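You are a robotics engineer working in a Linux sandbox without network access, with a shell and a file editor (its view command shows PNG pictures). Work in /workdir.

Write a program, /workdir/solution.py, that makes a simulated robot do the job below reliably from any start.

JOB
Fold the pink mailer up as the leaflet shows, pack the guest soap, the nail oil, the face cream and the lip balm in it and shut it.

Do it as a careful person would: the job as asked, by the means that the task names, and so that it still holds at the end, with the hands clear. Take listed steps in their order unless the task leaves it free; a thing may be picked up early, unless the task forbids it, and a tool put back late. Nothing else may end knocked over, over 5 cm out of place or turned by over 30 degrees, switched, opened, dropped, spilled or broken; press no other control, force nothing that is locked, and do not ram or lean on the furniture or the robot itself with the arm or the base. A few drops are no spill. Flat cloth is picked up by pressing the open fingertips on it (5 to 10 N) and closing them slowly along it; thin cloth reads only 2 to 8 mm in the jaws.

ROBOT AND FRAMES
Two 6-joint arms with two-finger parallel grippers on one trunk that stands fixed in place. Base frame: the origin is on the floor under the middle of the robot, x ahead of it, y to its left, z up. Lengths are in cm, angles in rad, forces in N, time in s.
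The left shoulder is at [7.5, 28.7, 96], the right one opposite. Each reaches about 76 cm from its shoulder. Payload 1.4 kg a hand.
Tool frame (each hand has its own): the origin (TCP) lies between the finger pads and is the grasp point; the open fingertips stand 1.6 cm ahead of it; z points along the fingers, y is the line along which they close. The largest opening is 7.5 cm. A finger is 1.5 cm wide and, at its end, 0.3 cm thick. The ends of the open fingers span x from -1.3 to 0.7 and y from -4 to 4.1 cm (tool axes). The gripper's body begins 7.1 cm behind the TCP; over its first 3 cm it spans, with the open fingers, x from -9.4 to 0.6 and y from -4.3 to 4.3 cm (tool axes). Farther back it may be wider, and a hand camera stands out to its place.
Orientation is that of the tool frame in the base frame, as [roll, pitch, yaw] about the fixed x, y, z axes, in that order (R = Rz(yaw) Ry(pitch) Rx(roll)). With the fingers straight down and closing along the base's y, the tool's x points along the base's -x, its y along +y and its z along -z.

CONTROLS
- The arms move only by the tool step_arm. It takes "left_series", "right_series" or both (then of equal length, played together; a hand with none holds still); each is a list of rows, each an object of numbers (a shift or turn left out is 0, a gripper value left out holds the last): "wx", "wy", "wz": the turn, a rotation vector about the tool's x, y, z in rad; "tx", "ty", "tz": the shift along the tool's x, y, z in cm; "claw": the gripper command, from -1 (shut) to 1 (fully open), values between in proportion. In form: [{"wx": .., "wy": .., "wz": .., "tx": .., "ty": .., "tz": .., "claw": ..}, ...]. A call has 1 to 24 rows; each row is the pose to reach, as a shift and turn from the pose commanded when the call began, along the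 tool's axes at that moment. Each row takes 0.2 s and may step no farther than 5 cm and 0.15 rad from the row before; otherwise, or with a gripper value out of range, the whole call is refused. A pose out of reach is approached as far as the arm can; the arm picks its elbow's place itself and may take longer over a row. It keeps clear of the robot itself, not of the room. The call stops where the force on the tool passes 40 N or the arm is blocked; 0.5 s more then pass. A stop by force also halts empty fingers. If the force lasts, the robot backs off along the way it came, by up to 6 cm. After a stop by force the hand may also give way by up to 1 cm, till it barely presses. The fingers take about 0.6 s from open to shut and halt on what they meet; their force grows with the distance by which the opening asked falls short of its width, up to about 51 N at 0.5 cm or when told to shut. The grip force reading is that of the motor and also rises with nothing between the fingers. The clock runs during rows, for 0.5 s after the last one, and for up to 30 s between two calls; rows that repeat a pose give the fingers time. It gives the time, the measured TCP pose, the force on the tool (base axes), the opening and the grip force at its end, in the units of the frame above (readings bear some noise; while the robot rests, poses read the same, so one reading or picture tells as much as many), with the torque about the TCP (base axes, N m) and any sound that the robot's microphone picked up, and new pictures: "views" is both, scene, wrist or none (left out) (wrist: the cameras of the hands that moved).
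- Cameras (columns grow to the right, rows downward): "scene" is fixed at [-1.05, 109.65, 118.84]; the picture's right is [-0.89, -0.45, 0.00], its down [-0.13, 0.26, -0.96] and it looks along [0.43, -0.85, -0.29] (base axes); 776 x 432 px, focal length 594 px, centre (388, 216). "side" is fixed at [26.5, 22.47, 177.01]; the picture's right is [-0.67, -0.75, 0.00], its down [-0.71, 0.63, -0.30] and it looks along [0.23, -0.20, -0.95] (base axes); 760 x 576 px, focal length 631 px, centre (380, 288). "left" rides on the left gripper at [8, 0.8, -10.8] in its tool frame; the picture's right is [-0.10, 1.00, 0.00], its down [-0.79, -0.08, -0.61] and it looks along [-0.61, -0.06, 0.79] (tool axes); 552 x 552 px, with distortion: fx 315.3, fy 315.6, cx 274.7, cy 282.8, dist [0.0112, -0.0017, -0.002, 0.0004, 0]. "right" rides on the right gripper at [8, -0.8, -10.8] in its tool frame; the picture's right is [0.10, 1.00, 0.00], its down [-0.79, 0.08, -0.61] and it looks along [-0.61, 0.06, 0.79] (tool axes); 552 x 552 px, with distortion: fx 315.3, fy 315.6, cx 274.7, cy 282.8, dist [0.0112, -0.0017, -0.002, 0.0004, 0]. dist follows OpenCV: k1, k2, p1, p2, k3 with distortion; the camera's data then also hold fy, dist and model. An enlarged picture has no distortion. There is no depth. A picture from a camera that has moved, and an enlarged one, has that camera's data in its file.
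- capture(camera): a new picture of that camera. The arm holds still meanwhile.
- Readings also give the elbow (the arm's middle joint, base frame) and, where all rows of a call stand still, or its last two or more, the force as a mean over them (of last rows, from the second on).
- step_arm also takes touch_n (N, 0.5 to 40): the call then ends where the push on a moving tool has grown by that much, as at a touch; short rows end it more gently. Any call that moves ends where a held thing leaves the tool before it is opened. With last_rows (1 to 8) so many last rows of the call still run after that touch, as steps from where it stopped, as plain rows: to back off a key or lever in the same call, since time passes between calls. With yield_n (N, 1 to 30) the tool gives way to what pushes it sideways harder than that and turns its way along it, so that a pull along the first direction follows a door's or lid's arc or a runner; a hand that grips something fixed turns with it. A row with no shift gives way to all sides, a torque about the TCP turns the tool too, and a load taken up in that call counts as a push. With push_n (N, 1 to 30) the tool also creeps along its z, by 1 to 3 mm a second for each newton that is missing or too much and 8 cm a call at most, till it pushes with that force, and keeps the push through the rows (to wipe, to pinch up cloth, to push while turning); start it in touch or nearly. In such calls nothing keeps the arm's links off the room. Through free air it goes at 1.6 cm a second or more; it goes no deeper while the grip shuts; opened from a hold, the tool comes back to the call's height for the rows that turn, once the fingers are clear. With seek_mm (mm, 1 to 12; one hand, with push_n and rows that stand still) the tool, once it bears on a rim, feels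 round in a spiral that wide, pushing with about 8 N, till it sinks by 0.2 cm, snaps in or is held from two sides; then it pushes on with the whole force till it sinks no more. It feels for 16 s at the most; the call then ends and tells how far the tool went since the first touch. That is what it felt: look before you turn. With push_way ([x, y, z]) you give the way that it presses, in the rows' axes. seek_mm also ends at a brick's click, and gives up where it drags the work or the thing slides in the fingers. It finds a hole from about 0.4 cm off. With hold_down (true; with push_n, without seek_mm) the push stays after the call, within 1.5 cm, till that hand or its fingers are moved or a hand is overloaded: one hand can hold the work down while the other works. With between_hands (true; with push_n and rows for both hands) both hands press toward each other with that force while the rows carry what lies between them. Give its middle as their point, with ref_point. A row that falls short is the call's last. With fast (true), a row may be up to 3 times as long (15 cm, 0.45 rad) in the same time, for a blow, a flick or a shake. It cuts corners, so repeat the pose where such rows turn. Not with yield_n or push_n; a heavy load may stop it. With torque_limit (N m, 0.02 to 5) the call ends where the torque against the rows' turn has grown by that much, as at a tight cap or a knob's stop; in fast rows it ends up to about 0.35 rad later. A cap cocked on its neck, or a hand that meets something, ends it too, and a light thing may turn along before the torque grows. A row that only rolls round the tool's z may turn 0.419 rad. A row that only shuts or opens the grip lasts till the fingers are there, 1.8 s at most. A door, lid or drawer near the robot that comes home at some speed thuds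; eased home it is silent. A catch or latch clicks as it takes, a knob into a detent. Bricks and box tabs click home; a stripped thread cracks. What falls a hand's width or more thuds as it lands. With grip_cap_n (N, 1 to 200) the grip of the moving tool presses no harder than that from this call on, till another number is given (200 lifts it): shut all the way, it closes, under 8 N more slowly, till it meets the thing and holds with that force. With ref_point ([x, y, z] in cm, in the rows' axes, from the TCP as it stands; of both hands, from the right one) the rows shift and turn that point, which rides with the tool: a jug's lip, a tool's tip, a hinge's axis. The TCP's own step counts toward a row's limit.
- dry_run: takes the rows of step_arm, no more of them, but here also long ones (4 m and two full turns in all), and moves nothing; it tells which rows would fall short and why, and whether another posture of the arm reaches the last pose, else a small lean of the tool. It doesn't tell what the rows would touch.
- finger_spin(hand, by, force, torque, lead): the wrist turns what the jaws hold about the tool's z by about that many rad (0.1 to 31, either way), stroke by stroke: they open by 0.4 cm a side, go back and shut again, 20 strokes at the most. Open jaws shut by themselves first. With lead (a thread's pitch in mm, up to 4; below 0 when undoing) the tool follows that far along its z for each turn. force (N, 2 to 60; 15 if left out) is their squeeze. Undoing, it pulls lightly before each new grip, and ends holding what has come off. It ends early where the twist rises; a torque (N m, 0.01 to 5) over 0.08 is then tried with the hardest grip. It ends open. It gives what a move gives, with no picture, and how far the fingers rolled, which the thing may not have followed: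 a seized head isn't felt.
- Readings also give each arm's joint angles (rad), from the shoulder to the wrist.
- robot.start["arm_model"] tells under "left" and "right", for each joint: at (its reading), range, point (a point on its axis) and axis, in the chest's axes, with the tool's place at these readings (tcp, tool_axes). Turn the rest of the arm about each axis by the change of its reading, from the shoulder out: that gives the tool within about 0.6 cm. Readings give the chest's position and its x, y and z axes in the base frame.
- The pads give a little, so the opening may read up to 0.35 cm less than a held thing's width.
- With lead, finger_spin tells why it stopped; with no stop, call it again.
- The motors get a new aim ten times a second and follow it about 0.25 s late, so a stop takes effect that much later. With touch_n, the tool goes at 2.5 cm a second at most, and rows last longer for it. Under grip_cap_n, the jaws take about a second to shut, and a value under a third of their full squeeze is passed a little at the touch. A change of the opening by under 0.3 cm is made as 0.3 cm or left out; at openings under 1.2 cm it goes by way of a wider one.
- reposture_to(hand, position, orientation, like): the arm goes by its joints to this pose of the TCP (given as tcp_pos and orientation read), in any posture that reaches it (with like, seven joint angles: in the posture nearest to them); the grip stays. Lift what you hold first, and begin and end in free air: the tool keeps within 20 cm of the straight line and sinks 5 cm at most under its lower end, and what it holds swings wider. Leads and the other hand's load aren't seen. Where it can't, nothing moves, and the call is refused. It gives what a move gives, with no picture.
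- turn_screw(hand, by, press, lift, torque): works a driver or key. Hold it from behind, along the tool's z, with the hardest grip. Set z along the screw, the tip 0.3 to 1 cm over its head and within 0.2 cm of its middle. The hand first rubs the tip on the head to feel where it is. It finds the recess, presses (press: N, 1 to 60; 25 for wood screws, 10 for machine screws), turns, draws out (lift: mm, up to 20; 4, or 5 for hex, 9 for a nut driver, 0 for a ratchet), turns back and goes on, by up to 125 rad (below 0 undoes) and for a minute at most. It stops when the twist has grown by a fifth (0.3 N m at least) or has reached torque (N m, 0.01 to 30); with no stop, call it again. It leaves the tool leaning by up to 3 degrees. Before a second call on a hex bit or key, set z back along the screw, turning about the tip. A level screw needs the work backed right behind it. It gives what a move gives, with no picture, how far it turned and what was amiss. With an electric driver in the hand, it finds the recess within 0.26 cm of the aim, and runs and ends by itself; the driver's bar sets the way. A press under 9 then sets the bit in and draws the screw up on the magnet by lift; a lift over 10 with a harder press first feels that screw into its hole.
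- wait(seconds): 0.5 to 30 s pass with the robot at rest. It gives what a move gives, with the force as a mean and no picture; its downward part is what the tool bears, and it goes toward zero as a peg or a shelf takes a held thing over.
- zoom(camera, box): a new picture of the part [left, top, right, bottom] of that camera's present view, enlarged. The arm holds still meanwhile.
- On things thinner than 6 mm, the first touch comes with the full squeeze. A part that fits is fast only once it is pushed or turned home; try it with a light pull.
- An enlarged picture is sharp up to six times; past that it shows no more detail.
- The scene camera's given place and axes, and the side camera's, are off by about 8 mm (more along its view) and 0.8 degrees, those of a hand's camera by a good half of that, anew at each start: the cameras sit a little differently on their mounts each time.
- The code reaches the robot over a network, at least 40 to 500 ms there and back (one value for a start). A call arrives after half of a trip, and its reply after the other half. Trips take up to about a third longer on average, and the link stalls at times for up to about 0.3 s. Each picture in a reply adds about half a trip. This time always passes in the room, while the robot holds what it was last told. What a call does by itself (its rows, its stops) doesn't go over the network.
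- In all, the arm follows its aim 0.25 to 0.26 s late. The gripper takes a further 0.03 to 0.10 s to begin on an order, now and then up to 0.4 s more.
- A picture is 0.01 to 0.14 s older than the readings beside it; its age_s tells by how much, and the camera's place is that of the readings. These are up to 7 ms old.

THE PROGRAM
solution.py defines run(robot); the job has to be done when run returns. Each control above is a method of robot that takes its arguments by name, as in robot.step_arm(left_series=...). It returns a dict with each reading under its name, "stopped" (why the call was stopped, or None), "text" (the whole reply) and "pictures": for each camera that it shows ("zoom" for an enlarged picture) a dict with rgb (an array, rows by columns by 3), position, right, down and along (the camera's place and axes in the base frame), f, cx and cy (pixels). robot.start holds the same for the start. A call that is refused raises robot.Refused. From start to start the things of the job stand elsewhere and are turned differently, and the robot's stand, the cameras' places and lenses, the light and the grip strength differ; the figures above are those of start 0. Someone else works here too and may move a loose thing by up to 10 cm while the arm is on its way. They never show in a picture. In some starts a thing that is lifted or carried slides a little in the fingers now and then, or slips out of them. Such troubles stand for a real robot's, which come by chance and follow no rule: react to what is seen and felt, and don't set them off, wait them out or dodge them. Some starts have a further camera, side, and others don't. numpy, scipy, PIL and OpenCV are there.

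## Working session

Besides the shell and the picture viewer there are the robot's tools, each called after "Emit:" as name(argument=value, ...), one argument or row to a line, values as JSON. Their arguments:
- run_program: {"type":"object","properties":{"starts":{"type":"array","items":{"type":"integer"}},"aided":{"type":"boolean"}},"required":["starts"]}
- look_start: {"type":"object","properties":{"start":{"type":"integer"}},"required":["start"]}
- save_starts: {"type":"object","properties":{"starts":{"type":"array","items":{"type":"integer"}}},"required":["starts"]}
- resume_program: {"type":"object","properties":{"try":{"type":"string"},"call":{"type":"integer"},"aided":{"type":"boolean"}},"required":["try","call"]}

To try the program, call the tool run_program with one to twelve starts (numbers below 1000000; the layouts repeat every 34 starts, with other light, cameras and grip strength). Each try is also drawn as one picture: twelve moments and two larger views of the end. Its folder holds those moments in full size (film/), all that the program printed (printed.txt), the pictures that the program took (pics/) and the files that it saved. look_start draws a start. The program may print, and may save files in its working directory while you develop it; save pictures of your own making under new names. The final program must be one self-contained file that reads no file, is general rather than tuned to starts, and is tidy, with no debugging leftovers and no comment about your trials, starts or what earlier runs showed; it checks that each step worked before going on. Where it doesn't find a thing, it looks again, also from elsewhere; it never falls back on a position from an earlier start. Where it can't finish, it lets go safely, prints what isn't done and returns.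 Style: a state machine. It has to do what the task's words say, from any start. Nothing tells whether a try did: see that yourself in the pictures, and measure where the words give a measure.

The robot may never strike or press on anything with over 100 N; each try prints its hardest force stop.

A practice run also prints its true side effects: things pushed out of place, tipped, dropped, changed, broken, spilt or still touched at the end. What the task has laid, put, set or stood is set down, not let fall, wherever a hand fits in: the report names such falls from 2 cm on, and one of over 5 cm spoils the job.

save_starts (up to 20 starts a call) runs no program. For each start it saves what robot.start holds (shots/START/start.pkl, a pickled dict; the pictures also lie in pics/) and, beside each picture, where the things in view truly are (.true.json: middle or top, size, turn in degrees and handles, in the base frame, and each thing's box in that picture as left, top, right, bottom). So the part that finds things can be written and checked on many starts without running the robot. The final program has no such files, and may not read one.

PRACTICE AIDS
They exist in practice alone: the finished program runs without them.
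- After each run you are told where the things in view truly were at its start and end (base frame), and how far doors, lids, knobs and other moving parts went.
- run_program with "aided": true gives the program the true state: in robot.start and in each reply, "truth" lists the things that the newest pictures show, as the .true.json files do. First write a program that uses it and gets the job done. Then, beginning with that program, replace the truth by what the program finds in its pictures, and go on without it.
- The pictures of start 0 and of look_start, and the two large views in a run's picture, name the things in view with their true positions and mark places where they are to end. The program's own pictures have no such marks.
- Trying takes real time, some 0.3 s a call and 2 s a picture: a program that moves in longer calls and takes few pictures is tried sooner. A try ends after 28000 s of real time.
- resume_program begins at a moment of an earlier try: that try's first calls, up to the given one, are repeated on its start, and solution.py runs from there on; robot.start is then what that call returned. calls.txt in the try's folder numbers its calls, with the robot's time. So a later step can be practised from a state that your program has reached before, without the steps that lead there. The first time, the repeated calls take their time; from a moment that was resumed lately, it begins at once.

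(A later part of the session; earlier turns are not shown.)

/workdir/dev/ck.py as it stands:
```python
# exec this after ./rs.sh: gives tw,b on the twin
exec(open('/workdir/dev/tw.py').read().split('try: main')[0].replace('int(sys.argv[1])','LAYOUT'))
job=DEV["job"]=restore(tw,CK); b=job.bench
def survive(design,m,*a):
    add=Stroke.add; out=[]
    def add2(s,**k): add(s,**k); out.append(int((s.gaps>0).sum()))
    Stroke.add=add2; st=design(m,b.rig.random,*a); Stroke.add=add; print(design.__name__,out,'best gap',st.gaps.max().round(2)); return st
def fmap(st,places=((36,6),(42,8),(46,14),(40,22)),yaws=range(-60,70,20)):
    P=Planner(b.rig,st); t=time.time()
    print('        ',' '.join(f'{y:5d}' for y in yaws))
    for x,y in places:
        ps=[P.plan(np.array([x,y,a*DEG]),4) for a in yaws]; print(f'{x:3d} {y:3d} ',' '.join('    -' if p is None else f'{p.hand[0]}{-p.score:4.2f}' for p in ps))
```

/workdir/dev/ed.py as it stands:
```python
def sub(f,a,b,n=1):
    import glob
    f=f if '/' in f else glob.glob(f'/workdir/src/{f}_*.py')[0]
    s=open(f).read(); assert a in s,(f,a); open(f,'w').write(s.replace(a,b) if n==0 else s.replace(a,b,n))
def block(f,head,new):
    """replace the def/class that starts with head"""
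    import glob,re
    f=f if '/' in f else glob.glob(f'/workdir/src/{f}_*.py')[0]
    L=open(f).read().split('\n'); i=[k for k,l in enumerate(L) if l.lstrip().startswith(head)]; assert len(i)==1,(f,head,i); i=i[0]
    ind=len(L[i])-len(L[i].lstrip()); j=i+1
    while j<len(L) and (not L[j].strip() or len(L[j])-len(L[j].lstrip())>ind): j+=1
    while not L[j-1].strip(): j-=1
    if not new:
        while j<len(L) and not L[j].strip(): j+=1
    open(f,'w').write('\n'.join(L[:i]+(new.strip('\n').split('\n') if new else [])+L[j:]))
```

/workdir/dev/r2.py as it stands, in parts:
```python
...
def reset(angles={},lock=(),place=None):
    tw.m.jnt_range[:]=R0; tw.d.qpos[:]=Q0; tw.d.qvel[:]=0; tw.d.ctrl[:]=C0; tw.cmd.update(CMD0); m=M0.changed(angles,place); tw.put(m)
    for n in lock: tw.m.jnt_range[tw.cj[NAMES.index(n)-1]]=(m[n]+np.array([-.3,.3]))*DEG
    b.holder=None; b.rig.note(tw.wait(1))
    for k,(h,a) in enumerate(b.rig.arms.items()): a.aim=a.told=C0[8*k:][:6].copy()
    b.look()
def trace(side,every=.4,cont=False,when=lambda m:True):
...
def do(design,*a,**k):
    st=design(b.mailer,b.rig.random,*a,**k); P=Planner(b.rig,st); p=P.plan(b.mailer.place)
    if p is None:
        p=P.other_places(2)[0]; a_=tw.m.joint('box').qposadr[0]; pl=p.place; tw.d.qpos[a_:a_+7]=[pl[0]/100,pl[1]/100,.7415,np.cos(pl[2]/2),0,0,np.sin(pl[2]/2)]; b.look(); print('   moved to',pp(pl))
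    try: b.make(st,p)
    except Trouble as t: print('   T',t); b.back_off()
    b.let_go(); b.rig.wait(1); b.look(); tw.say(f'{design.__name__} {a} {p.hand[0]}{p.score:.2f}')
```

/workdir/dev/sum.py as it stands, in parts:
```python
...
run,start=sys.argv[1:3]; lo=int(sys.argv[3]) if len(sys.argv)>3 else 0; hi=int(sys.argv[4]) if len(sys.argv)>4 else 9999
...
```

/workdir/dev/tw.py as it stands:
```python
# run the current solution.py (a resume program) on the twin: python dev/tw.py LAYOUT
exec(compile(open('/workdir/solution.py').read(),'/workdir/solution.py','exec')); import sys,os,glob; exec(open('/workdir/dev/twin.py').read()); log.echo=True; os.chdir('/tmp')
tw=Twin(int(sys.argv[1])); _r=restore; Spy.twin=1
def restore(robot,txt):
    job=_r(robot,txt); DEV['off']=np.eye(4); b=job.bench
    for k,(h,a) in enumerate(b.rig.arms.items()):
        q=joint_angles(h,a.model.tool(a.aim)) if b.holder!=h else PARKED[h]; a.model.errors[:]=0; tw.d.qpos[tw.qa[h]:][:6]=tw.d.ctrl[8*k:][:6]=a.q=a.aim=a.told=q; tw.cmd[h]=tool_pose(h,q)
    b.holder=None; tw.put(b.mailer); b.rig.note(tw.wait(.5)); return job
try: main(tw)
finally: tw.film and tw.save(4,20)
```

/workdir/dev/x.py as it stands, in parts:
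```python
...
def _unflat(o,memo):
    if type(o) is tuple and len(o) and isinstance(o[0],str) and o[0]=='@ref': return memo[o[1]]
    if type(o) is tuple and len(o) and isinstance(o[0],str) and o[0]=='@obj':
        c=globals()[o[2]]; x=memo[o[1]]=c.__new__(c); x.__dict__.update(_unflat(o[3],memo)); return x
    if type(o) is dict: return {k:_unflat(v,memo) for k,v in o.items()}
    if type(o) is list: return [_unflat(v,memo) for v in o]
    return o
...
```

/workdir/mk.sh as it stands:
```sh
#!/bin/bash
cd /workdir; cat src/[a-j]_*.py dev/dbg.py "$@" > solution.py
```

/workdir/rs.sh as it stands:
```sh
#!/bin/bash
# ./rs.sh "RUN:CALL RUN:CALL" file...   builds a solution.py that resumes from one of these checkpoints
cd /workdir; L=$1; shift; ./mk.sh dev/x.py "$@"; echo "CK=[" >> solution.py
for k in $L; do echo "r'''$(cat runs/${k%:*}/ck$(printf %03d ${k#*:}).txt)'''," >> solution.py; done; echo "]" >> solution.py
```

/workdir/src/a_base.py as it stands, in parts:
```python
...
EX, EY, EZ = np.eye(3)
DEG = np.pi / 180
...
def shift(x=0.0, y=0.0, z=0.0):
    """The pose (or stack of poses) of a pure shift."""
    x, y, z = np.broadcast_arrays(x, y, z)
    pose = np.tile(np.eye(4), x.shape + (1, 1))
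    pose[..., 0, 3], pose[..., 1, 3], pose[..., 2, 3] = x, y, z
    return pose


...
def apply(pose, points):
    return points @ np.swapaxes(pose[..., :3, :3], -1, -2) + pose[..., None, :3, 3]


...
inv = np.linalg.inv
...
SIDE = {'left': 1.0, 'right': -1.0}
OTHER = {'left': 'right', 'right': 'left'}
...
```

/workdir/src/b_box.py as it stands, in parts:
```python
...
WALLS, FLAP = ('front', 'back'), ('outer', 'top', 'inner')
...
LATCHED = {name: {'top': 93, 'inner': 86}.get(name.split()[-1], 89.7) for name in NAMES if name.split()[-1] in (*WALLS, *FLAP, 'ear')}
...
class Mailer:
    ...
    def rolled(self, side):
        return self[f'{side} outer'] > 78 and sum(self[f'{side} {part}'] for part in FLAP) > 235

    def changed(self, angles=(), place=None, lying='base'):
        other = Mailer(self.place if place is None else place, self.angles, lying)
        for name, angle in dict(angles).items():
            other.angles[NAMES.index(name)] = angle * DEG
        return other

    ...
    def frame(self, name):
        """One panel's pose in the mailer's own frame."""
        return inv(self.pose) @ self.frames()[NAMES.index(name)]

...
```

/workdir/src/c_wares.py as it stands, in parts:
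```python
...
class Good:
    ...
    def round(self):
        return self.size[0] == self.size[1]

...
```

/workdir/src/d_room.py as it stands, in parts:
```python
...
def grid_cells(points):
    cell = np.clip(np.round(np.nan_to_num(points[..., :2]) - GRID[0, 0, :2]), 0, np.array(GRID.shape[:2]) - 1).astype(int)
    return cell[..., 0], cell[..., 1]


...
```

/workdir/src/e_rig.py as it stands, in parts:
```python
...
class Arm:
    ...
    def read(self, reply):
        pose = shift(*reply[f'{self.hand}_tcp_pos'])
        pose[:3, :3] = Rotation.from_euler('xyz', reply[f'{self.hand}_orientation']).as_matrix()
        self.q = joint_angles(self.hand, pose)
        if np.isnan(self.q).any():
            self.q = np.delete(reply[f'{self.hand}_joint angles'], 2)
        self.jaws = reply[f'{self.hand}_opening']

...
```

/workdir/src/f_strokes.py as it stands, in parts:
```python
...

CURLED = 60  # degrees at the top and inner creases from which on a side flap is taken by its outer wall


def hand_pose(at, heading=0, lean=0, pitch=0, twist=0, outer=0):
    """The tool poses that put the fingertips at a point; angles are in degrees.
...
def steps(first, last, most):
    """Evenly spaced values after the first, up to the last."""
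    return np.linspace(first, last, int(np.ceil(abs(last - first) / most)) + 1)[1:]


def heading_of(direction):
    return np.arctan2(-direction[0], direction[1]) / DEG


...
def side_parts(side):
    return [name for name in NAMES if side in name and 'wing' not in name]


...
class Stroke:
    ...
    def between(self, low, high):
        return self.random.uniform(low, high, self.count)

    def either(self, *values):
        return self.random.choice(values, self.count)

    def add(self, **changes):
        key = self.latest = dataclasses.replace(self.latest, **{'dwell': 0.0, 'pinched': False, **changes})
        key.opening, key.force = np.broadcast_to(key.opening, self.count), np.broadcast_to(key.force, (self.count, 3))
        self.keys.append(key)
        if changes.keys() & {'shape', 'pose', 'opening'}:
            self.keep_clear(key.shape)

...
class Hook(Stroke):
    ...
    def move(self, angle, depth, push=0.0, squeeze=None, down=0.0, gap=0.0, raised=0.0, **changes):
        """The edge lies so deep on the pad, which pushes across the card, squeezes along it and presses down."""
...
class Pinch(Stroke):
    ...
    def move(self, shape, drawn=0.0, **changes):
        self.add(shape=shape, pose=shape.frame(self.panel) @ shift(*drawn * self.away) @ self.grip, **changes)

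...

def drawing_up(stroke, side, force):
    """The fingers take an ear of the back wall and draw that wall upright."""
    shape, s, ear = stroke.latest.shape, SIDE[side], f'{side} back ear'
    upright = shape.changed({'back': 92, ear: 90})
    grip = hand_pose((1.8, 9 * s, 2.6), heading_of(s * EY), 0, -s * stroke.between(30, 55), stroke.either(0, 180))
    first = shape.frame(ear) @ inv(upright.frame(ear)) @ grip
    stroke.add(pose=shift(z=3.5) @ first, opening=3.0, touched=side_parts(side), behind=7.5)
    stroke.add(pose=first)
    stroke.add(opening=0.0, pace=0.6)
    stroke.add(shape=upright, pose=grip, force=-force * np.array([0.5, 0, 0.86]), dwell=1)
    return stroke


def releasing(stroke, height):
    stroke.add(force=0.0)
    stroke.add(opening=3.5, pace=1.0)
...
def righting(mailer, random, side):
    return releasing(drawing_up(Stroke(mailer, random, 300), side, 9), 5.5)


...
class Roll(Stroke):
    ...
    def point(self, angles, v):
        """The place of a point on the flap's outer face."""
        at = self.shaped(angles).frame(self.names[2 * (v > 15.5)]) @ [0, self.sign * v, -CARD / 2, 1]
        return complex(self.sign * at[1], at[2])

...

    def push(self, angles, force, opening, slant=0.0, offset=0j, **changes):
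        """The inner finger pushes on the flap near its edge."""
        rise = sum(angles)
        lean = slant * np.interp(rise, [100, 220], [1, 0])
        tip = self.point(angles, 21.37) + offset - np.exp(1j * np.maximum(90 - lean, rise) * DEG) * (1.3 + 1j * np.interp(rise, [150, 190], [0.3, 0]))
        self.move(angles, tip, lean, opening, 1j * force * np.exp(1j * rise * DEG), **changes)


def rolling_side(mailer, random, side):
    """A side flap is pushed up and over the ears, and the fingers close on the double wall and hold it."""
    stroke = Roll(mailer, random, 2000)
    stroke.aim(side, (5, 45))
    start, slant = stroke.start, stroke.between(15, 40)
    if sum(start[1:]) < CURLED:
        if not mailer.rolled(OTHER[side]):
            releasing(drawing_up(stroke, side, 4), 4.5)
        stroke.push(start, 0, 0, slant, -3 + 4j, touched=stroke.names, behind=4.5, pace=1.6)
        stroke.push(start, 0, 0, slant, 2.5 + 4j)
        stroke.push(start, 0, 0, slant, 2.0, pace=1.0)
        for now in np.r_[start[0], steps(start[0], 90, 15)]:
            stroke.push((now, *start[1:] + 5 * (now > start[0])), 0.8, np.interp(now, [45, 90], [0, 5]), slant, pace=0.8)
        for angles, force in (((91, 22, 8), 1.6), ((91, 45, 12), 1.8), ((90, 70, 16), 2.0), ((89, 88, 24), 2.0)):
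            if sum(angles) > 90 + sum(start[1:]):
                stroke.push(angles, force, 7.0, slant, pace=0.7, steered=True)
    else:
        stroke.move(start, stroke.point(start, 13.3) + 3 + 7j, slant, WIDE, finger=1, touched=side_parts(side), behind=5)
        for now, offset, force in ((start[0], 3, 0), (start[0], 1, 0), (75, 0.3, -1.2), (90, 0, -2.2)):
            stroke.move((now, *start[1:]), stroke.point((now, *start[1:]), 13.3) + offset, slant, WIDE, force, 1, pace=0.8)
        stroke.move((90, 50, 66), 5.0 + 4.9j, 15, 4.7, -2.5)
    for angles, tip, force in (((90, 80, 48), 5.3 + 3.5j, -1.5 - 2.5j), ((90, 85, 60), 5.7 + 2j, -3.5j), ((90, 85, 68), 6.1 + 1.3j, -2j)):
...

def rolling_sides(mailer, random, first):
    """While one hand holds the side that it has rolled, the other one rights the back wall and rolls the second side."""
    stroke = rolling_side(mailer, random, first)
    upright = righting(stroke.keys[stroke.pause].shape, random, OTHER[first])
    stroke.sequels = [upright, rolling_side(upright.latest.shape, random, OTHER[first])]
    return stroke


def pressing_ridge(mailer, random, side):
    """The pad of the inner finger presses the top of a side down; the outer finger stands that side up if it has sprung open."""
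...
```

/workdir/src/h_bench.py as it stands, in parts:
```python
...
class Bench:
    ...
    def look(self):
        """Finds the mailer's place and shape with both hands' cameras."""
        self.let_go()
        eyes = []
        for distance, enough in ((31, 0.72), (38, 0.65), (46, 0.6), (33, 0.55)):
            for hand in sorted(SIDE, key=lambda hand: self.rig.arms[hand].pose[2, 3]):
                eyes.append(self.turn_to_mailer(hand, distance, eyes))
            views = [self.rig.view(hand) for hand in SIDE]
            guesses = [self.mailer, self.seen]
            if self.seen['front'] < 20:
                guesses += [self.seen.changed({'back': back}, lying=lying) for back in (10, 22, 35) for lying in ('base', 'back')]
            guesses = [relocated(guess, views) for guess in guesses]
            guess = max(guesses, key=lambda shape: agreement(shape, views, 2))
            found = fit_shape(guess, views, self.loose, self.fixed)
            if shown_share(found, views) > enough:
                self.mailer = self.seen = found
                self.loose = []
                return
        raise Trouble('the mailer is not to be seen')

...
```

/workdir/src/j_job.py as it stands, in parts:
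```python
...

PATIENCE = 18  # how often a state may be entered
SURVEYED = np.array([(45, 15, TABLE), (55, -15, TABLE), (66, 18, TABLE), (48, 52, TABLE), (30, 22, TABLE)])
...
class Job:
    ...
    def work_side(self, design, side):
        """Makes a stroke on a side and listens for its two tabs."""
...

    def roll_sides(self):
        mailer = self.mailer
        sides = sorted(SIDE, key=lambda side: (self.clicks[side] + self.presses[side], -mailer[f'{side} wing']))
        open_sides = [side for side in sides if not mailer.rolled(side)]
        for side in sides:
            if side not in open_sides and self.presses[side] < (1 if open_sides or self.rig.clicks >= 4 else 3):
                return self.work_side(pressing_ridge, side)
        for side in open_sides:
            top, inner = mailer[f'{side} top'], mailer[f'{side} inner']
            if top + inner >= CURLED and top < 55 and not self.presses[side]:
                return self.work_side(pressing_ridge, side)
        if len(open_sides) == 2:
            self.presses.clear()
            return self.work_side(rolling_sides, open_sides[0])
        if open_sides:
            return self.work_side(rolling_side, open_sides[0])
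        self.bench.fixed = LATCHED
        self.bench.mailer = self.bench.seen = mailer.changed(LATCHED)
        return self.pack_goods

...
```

```bash
cd /workdir && cat > /tmp/e.py <<'EOF'
exec(open('/workdir/dev/ed.py').read())
sub('f','''CURLED = 60  # degrees at the top and inner creases from which on a side flap is taken by its outer wall


''','')
sub('b','''    def changed(self''','''    def curled(self, side):
        """Whether a side flap has been rolled in before; it is then taken by its outer wall."""
        return self[f'{side} top'] + self[f'{side} inner'] > 60

    def changed(self''')
block('f','def drawing_up','''
def drawing_up(stroke, side, force):
    """The fingers take an ear of the back wall and draw that wall upright; a curled flap is first pushed aside."""
    shape, s, ear = stroke.latest.shape, SIDE[side], f'{side} back ear'
    upright, aside = {'back': 92, ear: 90}, {f'{side} outer': 35} if shape.curled(side) else {}
    grip = hand_pose((1.8, 9 * s, 2.6), heading_of(s * EY), 0, -s * stroke.between(25, 55), stroke.either(0, 180))
    first = shape.frame(ear) @ inv(shape.changed(upright).frame(ear)) @ grip
    for inward, height in ((4, 7), (4, 3.7)) if aside else ():
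        stroke.add(pose=shift(0, -s * inward, height) @ first, opening=1.0, touched=side_parts(side), behind=7.5)
    stroke.add(shape=shape.changed(aside), pose=shift(z=3.6) @ first, opening=3.0, touched=side_parts(side), behind=7.5)
    stroke.add(pose=first)
    stroke.add(opening=0.0, pace=0.6)
    stroke.add(shape=shape.changed(aside | upright), pose=grip, force=-force * np.array([0.5, 0, 0.86]), dwell=1)
    return stroke
''')
block('f','def push(self, angles','''
    def push(self, angles, force, opening, slant=0.0, offset=0j, **changes):
        """The inner finger pushes on the flap near its edge."""
        rise = sum(angles)
        lean = slant * np.interp(rise, [100, 220], [1, 0])
        bite = np.interp(rise, [90, 150], [1.8, 1.3]) + 1j * np.interp(rise, [150, 190], [0.3, 0])
        tip = self.point(angles, 21.37) + offset - np.exp(1j * np.maximum(90 - lean, rise) * DEG) * bite
        self.move(angles, tip, lean, opening, force * (1j - np.interp(rise, [45, 75], [1.5, 0])) * np.exp(1j * rise * DEG), **changes)
''')
sub('f','''    if sum(start[1:]) < CURLED:
''','''    if not mailer.curled(side):
''')
sub('f','''        stroke.push(start, 0, 0, slant, 2.0, pace=1.0)
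        for now in np.r_[start[0], steps(start[0], 90, 15)]:
            stroke.push((now, *start[1:] + 5 * (now > start[0])), 0.8, np.interp(now, [45, 90], [0, 5]), slant, pace=0.8)
''','''        sagged = max(start[0] - 14, 11)
        stroke.push((sagged, *start[1:]), 0, 0, slant, 2.0, pace=1.0)
        for now in np.r_[sagged, steps(sagged, 90, 15)]:
            stroke.push((now, *start[1:] + 5 * (now > sagged)), 0.8, np.interp(now, [45, 90], [0, 5]), slant, pace=0.8)
''')
block('f','def rolling_sides','''
def rolling_sides(mailer, random, first):
    """While one hand holds the side that it has rolled, the other one rights the back wall and rolls the second side."""
    stroke, second = rolling_side(mailer, random, first), OTHER[first]
    upright = righting(stroke.keys[stroke.pause].shape, random, second)
    designs = [pressing_ridge] * int(mailer.curled(second)) + [rolling_side]
    stroke.sequels = [upright] + [design(upright.latest.shape, random, second) for design in designs]
    return stroke
''')
block('j','def roll_sides','''
    def roll_sides(self):
        """Rolled sides are pressed till their tabs click; one that has sprung open is pressed once before it is rolled again."""
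        mailer = self.mailer
        loose = sorted((side for side in SIDE if not mailer.rolled(side)), key=lambda side: (mailer.curled(side), mailer[f'{side} wing']))
        for side in sorted(SIDE, key=lambda side: self.clicks[side] + self.presses[side]):
            if side not in loose and self.presses[side] < (1 if loose or self.rig.clicks >= 4 else 3):
                return self.work_side(pressing_ridge, side)
        if len(loose) == 2:
            self.presses.clear()
            return self.work_side(rolling_sides, loose[1])
        if loose:
            sprung = mailer.curled(loose[0]) and not self.presses[loose[0]]
            return self.work_side(pressing_ridge if sprung else rolling_side, loose[0])
        self.bench.fixed = LATCHED
        self.bench.mailer = self.bench.seen = mailer.changed(LATCHED)
        return self.pack_goods
''')
sub('j','PATIENCE = 18','PATIENCE = 25')
sub('h','''                self.mailer = self.seen = found
''','''                hidden = [f'{side} {part}' for side in SIDE if found.rolled(side) for part in FLAP[1:]]
                self.mailer = self.seen = found.changed({name: LATCHED[name] for name in hidden}, lying=found.lying)
''')
EOF
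python /tmp/e.py; ./rs.sh 054_start4:265; cat > /tmp/a.py <<'EOF'
exec(open('/workdir/dev/r2.py').read())
reset({},(),[38,8,.1]); do(rolling_sides,'left'); do(pressing_ridge,'right'); do(pressing_ridge,'left'); do(rolling_side,'left')
C={f'{s} {p}':a for s in SIDE for p,a in zip(FLAP,(50,36,68))}
reset(C,(),[38,8,.1]); do(rolling_sides,'left')
EOF
time timeout 550 python /tmp/a.py | head -24; for s in 0 1 3; do python dev/sum.py 054 $s | grep -i -A1 "page" | cut -c1-220; done; python -V
```

```text
   moved to (42.04 14.16 11.8)
   T the right hand has missed the card
   9.6 rolling_sides ('left',) l-1.75 (42.04 14.16 11.8) tilt 0 front=73 back=72 lfe=88 lbe=82 lo=27 rfe=86 rbe=83 ro=27
turning_page [l-0.46 @56] T:63 left lost card; > 68  (39 15 1) 
turning_page [l-0.34 @68] T:74 left lost card; > 79  
turning_page [l-0.53 @79] > 99  front=63 back=35
front [l-0.20 @99] > 116  front=80
T:13 left hand cannot look there; turning_page [l-0.84 @69] T:76 left lost card; > 81  (42 19 -1) 
turning_page [l-0.45 @81] > 101  front=62 back=36
front [l-0.21 @101] > 117  front=82
turning_page drag > 65  (41 14 9) 
[r-0.64 @65] T:71 right lost card; > 76  
turning_page [r-0.49 @76] T:83 right lost card; > 89  
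turning_page [r-0.56 @89] T:95 right lost card; > 100  
   (x5 more)
turning_page [r-0.52 @160] T:166 right lost card; > 172  back=4
turning_page [r-0.53 @172] > 192  back=36 front=61
front [r-0.19 @192] > 212  front=68
Python 3.13.15Traceback (most recent call last):
  File "/tmp/a.py", line 2, in <module>
    reset({},(),[38,8,.1]); do(rolling_sides,'left'); do(pressing_ridge,'right'); do(pressing_ridge,'left'); do(rolling_side,'left')
                                                      ~~^^^^^^^^^^^^^^^^^^^^^^^^
  File "<string>", line 26, in do
IndexError: list index out of range

real	0m11.188s
user	0m11.909s
sys	0m0.120s
```

```bash
cd /workdir && sed -i "s/np.sin(pl\[2\]\/2)\]; b.look();/np.sin(pl[2]\/2)]; b.rig.wait(.5); b.look();/" dev/r2.py && time timeout 550 python /tmp/a.py | head -24; grep -n -A14 "^def survive" dev/*.py | cut -c1-260
```

```text
   moved to (42.04 14.16 11.8)
  92.3 rolling_sides ('left',) l-1.75 (41.72 16.16 9.3) tilt 0 front=82 back=88 lfe=89 lbe=90 lo=89 lt=84 li=96 rfe=86 rbe=86 ro=55 rt=51 ri=64
 128.4 pressing_ridge ('right',) r-0.33 (41.78 16.21 9.4) tilt 0 front=90 back=87 lfe=90 lbe=90 lo=89 lt=86 li=94 rfe=89 rbe=86 ro=55 rt=59 ri=58
 163.9 pressing_ridge ('left',) l-0.15 (41.85 16.34 9.2) tilt 0 front=90 back=85 lfe=90 lbe=90 lo=89 lt=98 li=81 rfe=88 rbe=86 ro=54 rt=58 ri=58
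 197.3 rolling_side ('left',) l-2.38 (41.88 16.46 9.3) tilt 0 front=84 back=84 lfe=89 lbe=89 lo=89 lt=95 li=84 rfe=88 rbe=85 ro=51 rt=57 ri=58
 286.5 rolling_sides ('left',) l-3.21 (38.16 9.11 3.6) tilt 0 front=75 back=86 lfe=87 lbe=85 lo=54 lt=43 li=73 rfe=82 rbe=86 ro=55 rt=49 ri=63
dev/ck.py:4:def survive(design,m,*a):
dev/ck.py-5-    add=Stroke.add; out=[]
dev/ck.py-6-    def add2(s,**k): add(s,**k); out.append(int((s.gaps>0).sum()))
dev/ck.py-7-    Stroke.add=add2; st=design(m,b.rig.random,*a); Stroke.add=add; print(design.__name__,out,'best gap',st.gaps.max().round(2)); return st
dev/ck.py-8-def fmap(st,places=((36,6),(42,8),(46,14),(40,22)),yaws=range(-60,70,20)):
dev/ck.py-9-    P=Planner(b.rig,st); t=time.time()
dev/ck.py-10-    print('        ',' '.join(f'{y:5d}' for y in yaws))
dev/ck.py-11-    for x,y in places:
dev/ck.py-12-        ps=[P.plan(np.array([x,y,a*DEG]),4) for a in yaws]; print(f'{x:3d} {y:3d} ',' '.join('    -' if p is None else f'{p.hand[0]}{-p.score:4.2f}' for p in ps))
real	0m42.441s
user	0m44.175s
sys	0m0.180s
```

```bash
cd /workdir && cat > /tmp/a.py <<'EOF'
exec(open('/workdir/dev/r2.py').read())
reset({},(),[38,8,.1]); trace('right',.6,True,lambda m:m['right top']>60); do(rolling_sides,'left')
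EOF
timeout 550 python /tmp/a.py | sed 's/(  */(/g; s/ *,  */,/g; s/ )/)/g' | cut -c1-250 | head -24
```

```text
   moved to (42.04 14.16 11.8)
69.6 82 89 90 73 14 tip [-1.1  4.9  6.5] jaw 7.0  (f1,inner) F[-0.1 1.2 -1.3] at[-1.6 -4.9 6.5]  (outer,front ear) F[-0. 0.3 -0. ] at[-5.8 -9.1 5.7]  (top,front ear) F[-0. 0.2 -0.5] at[-3.8 -9.1 5.9]  (outer,back ear) F[-0.3 0.5 0. ] at[ 5.8 -9.1 5.7
70.2 82 89 90 84 16 tip [-1.1  4.8  5.6] jaw 7.0  (f1,inner) F[ 0.4 1. -2.3] at[-1.6 -4.8 5.5]  (outer,front ear) F[-1.1 1.9 0.2] at[-4.8 -9.1 5.8]  (top,front ear) F[ -1.1 -1. -10.3] at[-3.8 -9.2 5.8]  (outer,back ear) F[-0.1 0.5 -0. ] at[ 4.4 -9.1 
70.8 82 89 90 88 24 tip [-1.1  5.   4.9] jaw 7.0  (f1,inner) F[ 0.3 0.7 -2.1] at[-1.6 -5. 4.7]  (outer,front ear) F[-0.2 0.4 0. ] at[-4.8 -9.1 5.8]  (top,front ear) F[-1.1 0.3 -7. ] at[-3.8 -9.1 5.8]
71.5 82 89 90 90 24 tip [-1.   4.3  4.5] jaw 5.4  (f1,inner) F[ 0.1 0.8 -2.1] at[-1.5 -4.3 4.2]  (top,front ear) F[-0.9 0.1 -5.4] at[-3.7 -9.1 5.8]  (outer,back ear) F[0.1 1.1 0. ] at[ 4.8 -9.1 5.7]
72.1 82 89 90 90 33 tip [-1.   5.2  4.3] jaw 4.3  (f1,inner) F[ 0.4 -0.6 -1.9] at[-1.5 -5.2 3.9]  (outer,f-1) F[-0.5 -3.9 2.4] at[-2.7 -9.4 6. ]  (top,front ear) F[-0.9 0.1 -5.4] at[-3.7 -9. 5.8]  (outer,back ear) F[-0.5 3.1 -0. ] at[ 5.8 -9.1 5.7]
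72.7 82 89 90 91 36 tip [-1.   5.4  4.1] jaw 4.1  (f1,inner) F[-0.1 -3.1 -1.6] at[-1.5 -5.4 3.7]  (outer,f-1) F[-2.5 -3.8 0.8] at[-2.6 -9.4 6. ]  (top,front ear) F[-0.6 1. -4.3] at[-3.7 -8.8 5.8]
73.3 83 89 90 91 56 tip [-0.9  5.7  1.9] jaw 3.9  (f1,inner) F[ 0. -1.4 -0.5] at[-1.4 -5.7 1.6]  (outer,f-1) F[-0.1 -2.3 4.7] at[-4. -9.5 6. ]  (top,front ear) F[-0. 0.4 -2.6] at[-3.7 -8.8 5.8]  (outer,back ear) F[-0. 0.3 -0.1] at[ 2. -9.2 5. ]
73.9 83 89 90 91 61 tip [-0.9  6.1  1.8] jaw 3.5  (f1,inner) F[ 0.1 -0.6 -1.8] at[-1.4 -6.1 1.4]  (outer,f-1) F[-0.1 -1.5 1.6] at[-4.1 -9.5 6. ]  (top,front ear) F[-0.1 0.5 -2.6] at[-3.7 -8.8 5.8]  (outer,back ear) F[ 0.1 0.4 -0.1] at[ 2.4 -9.2 5.2]
74.6 83 89 90 91 61 tip [-0.9  6.1  1.7] jaw 3.5  (f1,inner) F[ 0.1 -0.9 -1. ] at[-1.4 -6.1 1.3]  (outer,f-1) F[-0.2 -1.6 1.5] at[-4.1 -9.4 6. ]  (top,front ear) F[-0.1 0. -2.5] at[-3.7 -8.8 5.8]  (outer,back ear) F[-0.1 0.6 -0. ] at[ 4.4 -9.2 5.6]
75.2 82 89 90 82 86 tip [-0.9  7.5  1.8] jaw 1.9  (f1,inner) F[-0.5 -5. -2.1] at[-1.4 -7.5 1.5]  (outer,f-1) F[ 0.7 -6.6 -1.2] at[-3. -9.4 4.1]  (base,inner) F[-0. 1.9 7. ] at[-0. -7.6 0.4]  (top,front ear) F[-0. 0.4 -0.5] at[-3.8 -9.1 6. ]  (outer,b
75.8 82 89 90 75 105 tip [-0.9  8.5  1.7] jaw 1.0  (f1,inner) F[ 0.2 -16.8 -0.2] at[-2.9 -8.5 5.8]  (outer,f-1) F[ 1.4 -17.9 -0.5] at[-2.6 -9.5 5.8]
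76.4 82 89 90 75 105 tip [-0.9  8.5  1.7] jaw 1.0  (f1,inner) F[ -1.2 -16.6 -0.6] at[-1.2 -8.5 5.8]  (outer,f-1) F[ -2.7 -17.9 -0.7] at[-2.5 -9.5 5.8]
77.0 82 89 90 75 106 tip [-0.9  8.5  1.7] jaw 1.0  (f1,inner) F[ 0. -16.7 -0.2] at[-2.9 -8.5 5.8]  (outer,f-1) F[ -0.5 -17.7 -0.5] at[-2.6 -9.5 5.8]
77.7 82 89 90 75 106 tip [-0.9  8.5  1.7] jaw 1.0  (f1,inner) F[ -0.4 -16.9 -2.1] at[-3. -8.6 5.8]  (outer,f-1) F[ 1.1 -17.4 5.5] at[-2.6 -9.5 5.9]
78.3 82 89 90 75 106 tip [-0.9  8.5  1.7] jaw 1.0  (f1,inner) F[ -0.4 -16.9 -3.9] at[-3.1 -8.6 5.8]  (outer,f-1) F[ 0.9 -17.5 10.5] at[-2.5 -9.5 5.9]
78.9 82 89 90 75 106 tip [-0.9  8.6  1.6] jaw 1.0  (f1,inner) F[ -0.7 -17.2 -3.8] at[-3.1 -8.6 5.9]  (outer,f-1) F[ 1.6 -17.2 10. ] at[-2.5 -9.5 5.9]  (back ear,inner) F[0. 0.5 0. ] at[ 5.3 -8.9 5.7]
79.5 82 89 90 75 106 tip [-0.9  8.6  1.6] jaw 1.0  (f1,inner) F[ -0.5 -16.7 -4.1] at[-3. -8.6 5.8]  (outer,f-1) F[ 0.9 -17.6 10.1] at[-2.6 -9.5 6. ]  (outer,back ear) F[-0. 0.2 -0.1] at[ 0.5 -9.2 3.6]
80.1 82 88 90 75 106 tip [-0.9  8.6  1.6] jaw 1.0  (f1,inner) F[ -0.7 -17.3 -3.8] at[-3.1 -8.6 5.9]  (outer,f-1) F[ 1.7 -17.2 9.9] at[-2.6 -9.5 6. ]  (outer,back ear) F[0.2 0.3 0. ] at[ 0.7 -9.2 0.8]  (back ear,inner) F[ 0.1 0.6 -0.1] at[ 5.3 -8.9 5.
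80.8 82 88 89 75 105 tip [-0.9  8.6  1.6] jaw 1.0  (f1,inner) F[ -0.7 -17.2 -3.9] at[-3.1 -8.6 5.9]  (outer,f-1) F[ 1.8 -17.2 9.7] at[-2.6 -9.5 5.9]  (back ear,inner) F[0. 0.7 0. ] at[ 5.3 -8.9 5.7]
81.4 82 88 89 75 105 tip [-0.9  8.6  1.5] jaw 1.0  (f1,inner) F[ -0.7 -17.2 -3.8] at[-3.1 -8.6 5.9]  (outer,f-1) F[ 1.8 -17.2 9.6] at[-2.6 -9.5 6. ]  (back ear,inner) F[0. 0.7 0. ] at[ 5.3 -8.9 5.7]
82.0 82 88 89 75 105 tip [-0.9  8.6  1.5] jaw 1.0  (f1,inner) F[ -0.7 -17.2 -3.9] at[-3.1 -8.6 5.8]  (outer,f-1) F[ 1.8 -17.2 9.5] at[-2.6 -9.5 5.9]  (back ear,inner) F[0. 0.7 0. ] at[ 5.3 -8.9 5.7]
82.6 82 88 89 75 105 tip [-0.9  8.6  1.5] jaw 1.0  (f1,inner) F[ -0.7 -17.2 -3.8] at[-3.1 -8.6 5.9]  (outer,f-1) F[ 1.9 -17.1 9.4] at[-2.6 -9.5 6. ]  (back ear,inner) F[0. 0.7 0. ] at[ 5.3 -8.9 5.7]
83.2 82 88 89 75 105 tip [-0.9  8.6  1.5] jaw 1.0  (f1,inner) F[ -0.7 -17.2 -3.9] at[-3.1 -8.6 5.9]  (outer,f-1) F[ 1.9 -17.1 9.3] at[-2.6 -9.5 6. ]  (back ear,inner) F[0. 0.7 0. ] at[ 5.3 -8.9 5.7]
```

```bash
cd /workdir && for s in 0 1 2 3 4 15; do echo == $s; sed -n '/turning_page/,/raising_front/p' runs/054_start$s/log.txt | grep -v "LOOK\|  err (\|^--" | awk '/plan/{n=0} {n++; if(n<=6 && n!=3) print}' | sed 's/  */ /g; s/agree.*true/true/; s/jaw.*//' | cut -c1-150 | paste -sd' ' | sed 's/ plan/\nplan/g'; done
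```

```text
== 0

plan left -0.46 [-8.1,4.3,0.5] up[-1,0,10] cam[0,-10,0] hold [13.1,0.2,0.7] up[-2,-7,7] cam[-1,-7,-7] call 56  confirm 59 r (-0.32 0.35 -1.7) true (-0.01 -0.01 -0.1)  . 62 l err [0.4 0.2 0.1] F [ 6.9 -0.8 -7.7]   . 63 l err [4.3 0.1 1.3] F [-0. -0.1 0.1]  TROUBLE 63 the left hand has lost the card 
plan left -0.34 [-8.1,4.5,0.5] up[-1,0,10] cam[0,10,0] hold [13.2,-1.2,0.7] up[-2,-7,7] cam[-2,-7,-7] call 68  confirm 70 r (-0.01 0.07 -0.1) true (0.00 -0.04 0.4)  . 73 l err [ 0.3 -0. 0.1] F [ 6.4 -0.2 -3.9]   . 74 l err [ 2.7 -1.2 0.9] F [ 2.9 0.7 -1.3]  TROUBLE 74 the left hand has lost the card 
plan left -0.53 [-8.0,3.7,0.4] up[-1,0,10] cam[0,10,0] hold [12.4,-3.0,0.7] up[0,-7,7] cam[0,-7,-7] call 79  confirm 81 r (-0.08 -0.05 -0.1) true (-0.04 -0.00 0.1)  . 84 l err [ 0.4 -0.2 0.1] F [ 6.4 0.1 -4.8]   . 85 l err [ 0.8 -0.1 -0.2] F [ 4.4 -0.1 2.1]   . 87 l err [-0.9 0.2 -0.1] F [ 2.4 -0.1 0.3] 
== 1

plan left -0.84 [-8.1,-4.0,0.6] up[-2,0,10] cam[0,10,0] hold [11.2,-9.9,0.8] up[0,-8,6] cam[0,-6,-8] call 69  confirm 72 r (0.11 -0.10 -0.2) true (0.03 -0.02 -0.2)  . 75 l err [ 0.2 -0.1 0. ] F [ 6.7 -0.1 -4.9]   . 76 l err [ 3.2 -1.4 0.7] F [0.8 0.9 1.3]  TROUBLE 76 the left hand has lost the card 
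plan left -0.45 [-8.1,-2.9,0.6] up[-1,0,10] cam[0,10,0] hold [13.3,-9.1,0.7] up[-2,-7,7] cam[-2,-7,-7] call 81  confirm 83 r (0.05 0.03 -0.2) true (-0.01 -0.04 -0.0)  . 86 l err [ 0.2 -0.1 -0. ] F [ 6.5 -0.2 -4.3]   . 87 l err [ 0.3 0.1 -0.4] F [ 5.1 -0.3 1.7]   . 89 l err [-1.1 -0. -0.1] F [2.8 0.6 0.4] 
== 2
 drag to (38.19 20.36 -5.6) call 65  confirm 69 l (0.09 -0.01 0.1) true (-0.01 0.01 -0.2) 
plan left -0.18 [-8.1,-5.5,0.7] up[-2,0,10] cam[0,-10,0] hold [13.8,-8.4,0.7] up[-1,-7,7] cam[-1,-7,-7] call 74  confirm 76 r (-0.01 -0.04 0.0) true (-0.01 -0.02 0.2)  . 79 l err [ 0.3 0.6 -0.2] F [ 5.8 -0.6 -3.9]   . 80 l err [ 0.2 0.5 -0.2] F [ 5.4 -0.5 -2.1]   . 82 l err [-0.5 -0. -0.1] F [ 1.9 0.1 -0.7] 
== 3
 drag to (39.56 11.47 11.1) call 55  confirm 59 l (0.10 -0.06 0.3) true (0.02 0.01 0.6) 
plan right -0.64 [-8.2,-4.7,1.1] up[-2,-6,8] cam[1,-8,-6] hold [13.0,0.9,0.5] up[0,3,10] cam[0,-10,3] call 65  confirm 67 l (0.07 0.03 0.0) true (0.08 -0.06 0.3)  . 70 r err [ 0.1 -1.2 -1. ] F [ 5.4 0.2 -2.9]   . 71 r err [ 3.5 -0.9 0.5] F [-0.1 -0.8 0.3]  TROUBLE 71 the right hand has lost the card 
plan right -0.49 [-8.2,-5.4,1.0] up[-2,-6,8] cam[1,-8,-5] hold [12.2,-4.9,0.5] up[0,3,9] cam[-1,-9,3] call 76  confirm 79 l (0.10 0.02 0.0) true (0.11 -0.02 0.2)  . 82 r err [-0. -1.2 -1.1] F [ 5.3 -0.2 -2.3]   . 83 r err [ 3.5 -0.8 0.6] F [ 0.2 -0.4 0.3]  TROUBLE 83 the right hand has lost the card 
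plan right -0.56 [-8.1,-5.5,0.8] up[-1,-6,8] cam[1,-8,-6] hold [13.8,-3.5,0.7] up[0,6,8] cam[0,8,-6] call 89  confirm 91 l (0.05 0.02 0.1) true (0.16 0.00 0.3)  . 94 r err [-0. -0.7 -0.7] F [ 6. -0.2 -3.5]   . 95 r err [ 3.6 -0.8 0.4] F [-0.1 -0.6 0.4]  TROUBLE 95 the right hand has lost the card 
plan right -0.53 [-8.1,-4.6,0.8] up[-1,-6,8] cam[1,-8,-6] hold [12.6,-2.2,0.7] up[2,6,7] cam[2,7,-7] call 100  confirm 102 l (0.03 0.04 0.5) true (0.09 -0.01 0.2)  . 105 r err [ 0.1 -0.8 -0.7] F [ 5.6 -0.3 -3.5]   . 106 r err [ 3.1 -1.3 0.3] F [ 2.5 1.5 -2.6]  TROUBLE 106 the right hand has lost the card 
plan right -0.62 [-8.2,-4.5,1.2] up[-1,-6,8] cam[1,-8,-6] hold [11.7,-5.7,0.5] up[1,3,10] cam[-3,-9,3] call 111  confirm 114 l (0.07 0.00 -0.1) true (0.16 0.10 0.3)  . 117 r err [ 0. -1.2 -1.1] F [ 5.3 -0.2 -2.8]   . 118 r err [ 3.4 -1. 0.2] F [-0.2 -0.9 0.6]  TROUBLE 118 the right hand has lost the card 
plan right -0.55 [-8.2,-5.7,1.0] up[-2,-6,8] cam[1,-8,-6] hold [11.9,-4.5,0.4] up[0,2,10] cam[-2,-10,2] call 123  confirm 126 l (0.07 0.01 0.1) true (0.13 0.05 0.3)  . 129 r err [-0.1 -1. -0.9] F [ 5.8 0.1 -3.1]   . 130 r err [ 3.5 -0.8 0.6] F [-0.2 -0.6 0.3]  TROUBLE 130 the right hand has lost the card 
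plan right -0.50 [-8.1,-5.1,1.0] up[-1,-6,8] cam[1,-8,-6] hold [11.7,-4.7,0.5] up[0,3,10] cam[-1,-10,3] call 135  confirm 138 l (0.20 0.05 0.1) true (-0.01 0.03 0.1)  . 141 r err [ 0.1 -1. -0.8] F [ 5.8 0.2 -3.9]   . 142 r err [ 2.8 -1.1 0.1] F [ 2.3 0.8 -1.7]  TROUBLE 142 the right hand has lost the card 
plan right -0.53 [-8.1,-4.8,0.9] up[-1,-6,8] cam[1,-8,-6] hold [12.4,-4.9,0.5] up[0,3,9] cam[-1,-9,3] call 148  confirm 150 l (0.07 0.09 0.0) true (0.15 -0.01 0.3)  . 153 r err [ 0.1 -0.9 -0.8] F [ 5.6 -0. -3.2]   . 154 r err [ 2.2 -1.2 -0.1] F [ 3.4 1.2 -1.9]  TROUBLE 154 the right hand has lost the card 
plan right -0.52 [-8.2,-5.6,1.0] up[-2,-6,8] cam[1,-8,-5] hold [12.0,-3.5,0.7] up[1,7,7] cam[1,7,-7] call 160  confirm 162 l (0.02 0.02 0.7) true (0.09 -0.01 0.4)  . 165 r err [-0.1 -1.1 -1. ] F [ 5.6 -0.1 -2.7]   . 166 r err [ 2.2 -1.1 -0.2] F [ 2.7 0.8 -0.6]  TROUBLE 166 the right hand has lost the card 
plan right -0.53 [-8.1,-5.6,0.8] up[-1,-6,8] cam[1,-8,-6] hold [13.6,-2.9,0.4] up[0,1,10] cam[-3,-9,1] call 172  confirm 174 l (0.15 0.08 -0.1) true (0.13 0.02 0.2)  . 177 r err [ 0. -0.7 -0.7] F [ 6. -0.1 -3.6]   . 178 r err [ 0.1 -0.7 -0.9] F [ 5.2 -0.5 -1.3]   . 180 r err [-0.7 -0. 0.4] F [ 2.4 0.6 -1.3] 
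== 4

plan left -0.40 [-8.1,-4.3,0.5] up[-1,0,10] cam[0,10,0] hold [13.4,-10.8,0.7] up[-2,-7,7] cam[-2,-7,-7] call 52  confirm 54 r (0.03 -0.11 0.0) true (0.00 0.01 -0.0)  . 57 l err [0.3 0.2 0. ] F [ 6.3 -0.6 -4.4]   . 58 l err [ 2.6 -0.8 0.6] F [2.4 0.4 0. ]  TROUBLE 58 the left hand has lost the card 
plan left -0.38 [-8.1,-2.8,0.8] up[-2,0,10] cam[0,10,0] hold [11.7,-9.7,0.7] up[1,-7,7] cam[1,-7,-7] call 64  confirm 66 r (-0.06 -0.10 0.3) true (-0.02 -0.00 0.0)  . 69 l err [ 0.3 0.1 -0.1] F [ 6. -0.5 -3.8]   . 70 l err [ 0.5 0.3 -0.3] F [ 4.1 -0.6 1.1]   . 72 l err [-0.5 0.2 -0.1] F [ 1.7 -0.1 0.8] 
== 15

plan left -0.40 [-8.1,4.1,0.4] up[-1,0,10] cam[0,10,0] hold [13.5,-3.4,0.7] up[0,-7,7] cam[0,-7,-7] call 57  confirm 59 r (0.04 -0.02 -0.0) true (0.02 -0.02 -0.3)  . 62 l err [0.2 0.2 0.1] F [ 6.5 -0.6 -5.5]   . 63 l err [ 2.5 -1. 0.4] F [ 1.9 0.3 -0.1]  TROUBLE 63 the left hand has lost the card 
plan left -0.42 [-8.1,6.9,0.7] up[-2,0,10] cam[0,10,0] hold [13.0,-0.5,0.7] up[1,-6,8] cam[1,-8,-6] call 69  confirm 73 r (0.19 0.01 -0.0) true (-0.01 -0.07 0.1)  . 76 l err [0.2 0.2 0.1] F [ 6.4 -0.6 -4.6]   . 77 l err [ 0.4 0.3 -0.2] F [ 4.1 -0.4 2.4]   . 79 l err [-0.8 0.2 0. ] F [2.4 0. 0.1] 
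```

```bash
cd /workdir && grep -h SURVEY runs/054_*/log.txt | cut -c1-200; cat dev/ck.py | head -3; cat > /tmp/a.py <<'EOF'
exec(open('/workdir/dev/off.py').read())
import base64,zlib
for s,c in ((0,68),(1,81),(2,74),(3,76),(4,64),(15,69)):
    d=pickle.loads(zlib.decompress(base64.b85decode(open(f'runs/054_start{s}/ck{c:03d}.txt').read()))); j=_unflat(d['job'],{}); m=j.bench.mailer
    P=apply(m.pose,np.array([[-11.8,-5,0],[-11.8,5,0.]])); print(s,P[:,:2].round(1).tolist(),j.rig.room.depth[grid_cells(P)])
EOF
python /tmp/a.py; ls runs/054_start3/pics | head -80 | tr '\n' ' '; python -c "
import json,glob
f=glob.glob('/workdir/shots/3/pics/*scene*.true.json')[0]; d=json.load(open(f)); d=d if isinstance(d,list) else list(d.values())[0]
print([t for t in d if 'mailer' not in t['name']])" | cut -c1-1500
```

```text
SURVEY 56 true (38.82 15.24 1.3) (38.80 15.23 1.2) est (39.00 15.24 1.2) misfit 74 views 20 / 23 spots 0 edge 26.2 board [50.41 79.94 74.  ]
SURVEY 69 true (41.18 19.00 0.7) (41.19 18.99 0.7) est (42.09 18.59 0.4) misfit 33 views 20 / 23 spots 0 edge 25.2 board [53.9  78.18 74.  ]
SURVEY 57 true (35.44 8.72 1.5) (35.43 8.70 1.5) est (34.27 8.47 1.1) misfit 40 views 21 / 24 spots 0 edge 21.5 board [42.55 67.8  74.  ]
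SURVEY 65 true (42.34 26.30 -5.9) (42.33 26.31 -6.0) est (42.10 26.85 -5.5) misfit 31 views 20 / 23 spots 0 edge 30.5 board [ 47.15 -16.    74.  ]
SURVEY 55 true (46.18 23.16 7.7) (46.21 23.19 8.1) est (45.72 23.04 7.8) misfit 36 views 20 / 24 spots 0 edge 30.2 board [60.36 49.27 74.  ]
SURVEY 52 true (42.24 14.58 -4.6) (42.23 14.60 -4.6) est (41.24 14.63 -4.6) misfit 36 views 21 / 23 spots 0 edge 27.0 board [58.1  77.22 74.  ]
# exec this after ./rs.sh: gives tw,b on the twin
exec(open('/workdir/dev/tw.py').read().split('try: main')[0].replace('int(sys.argv[1])','LAYOUT'))
job=DEV["job"]=restore(tw,CK); b=job.bench
000_left.json 000_left.png 000_right.json 000_right.png 000_scene.json 000_scene.png 000_side.json 000_side.png 001_right.json 001_right.png 004_left.json 004_left.png 008_left.json 008_left.png 010_left.json 010_left.png 013_left.json 013_left.png 015_left.json 015_left.png 018_left.json 018_left.png 022_left.json 022_left.png 025_left.json 025_left.png 028_left.json 028_left.png 030_left.json 030_left.png 033_left.json 033_left.png 035_left.json 035_left.png 039_left.json 039_left.png 042_left.json 042_left.png 046_right.json 046_right.png 051_right.json 051_right.png 054_right.json 054_right.png 058_right.json 058_right.png 061_right.json 061_right.png 065_right.json 065_right.png 068_right.json 068_right.png 070_right.json 070_right.png 073_right.json 073_right.png 079_left.json 079_left.png 085_left.json 085_left.png 086_right.json 086_right.png 089_left.json 089_left.png 099_left.json 099_left.png 100_right.json 100_right.png 104_left.json 104_left.png 115_left.json 115_left.png 116_right.json 116_right.png 119_left.json 119_left.png 128_left.json 128_left.png 129_right.json 129_right.png Traceback (most recent call last):
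  File "/tmp/a.py", line 4, in <module>
    d=pickle.loads(zlib.decompress(base64.b85decode(open(f'runs/054_start{s}/ck{c:03d}.txt').read()))); j=_unflat(d['job'],{}); m=j.bench.mailer
                                                                                                          ^^^^^^^
NameError: name '_unflat' is not defined
Traceback (most recent call last):
  File "<string>", line 4, in <module>
    print([t for t in d if 'mailer' not in t['name']])
                      ^
TypeError: 'float' object is not iterable
```

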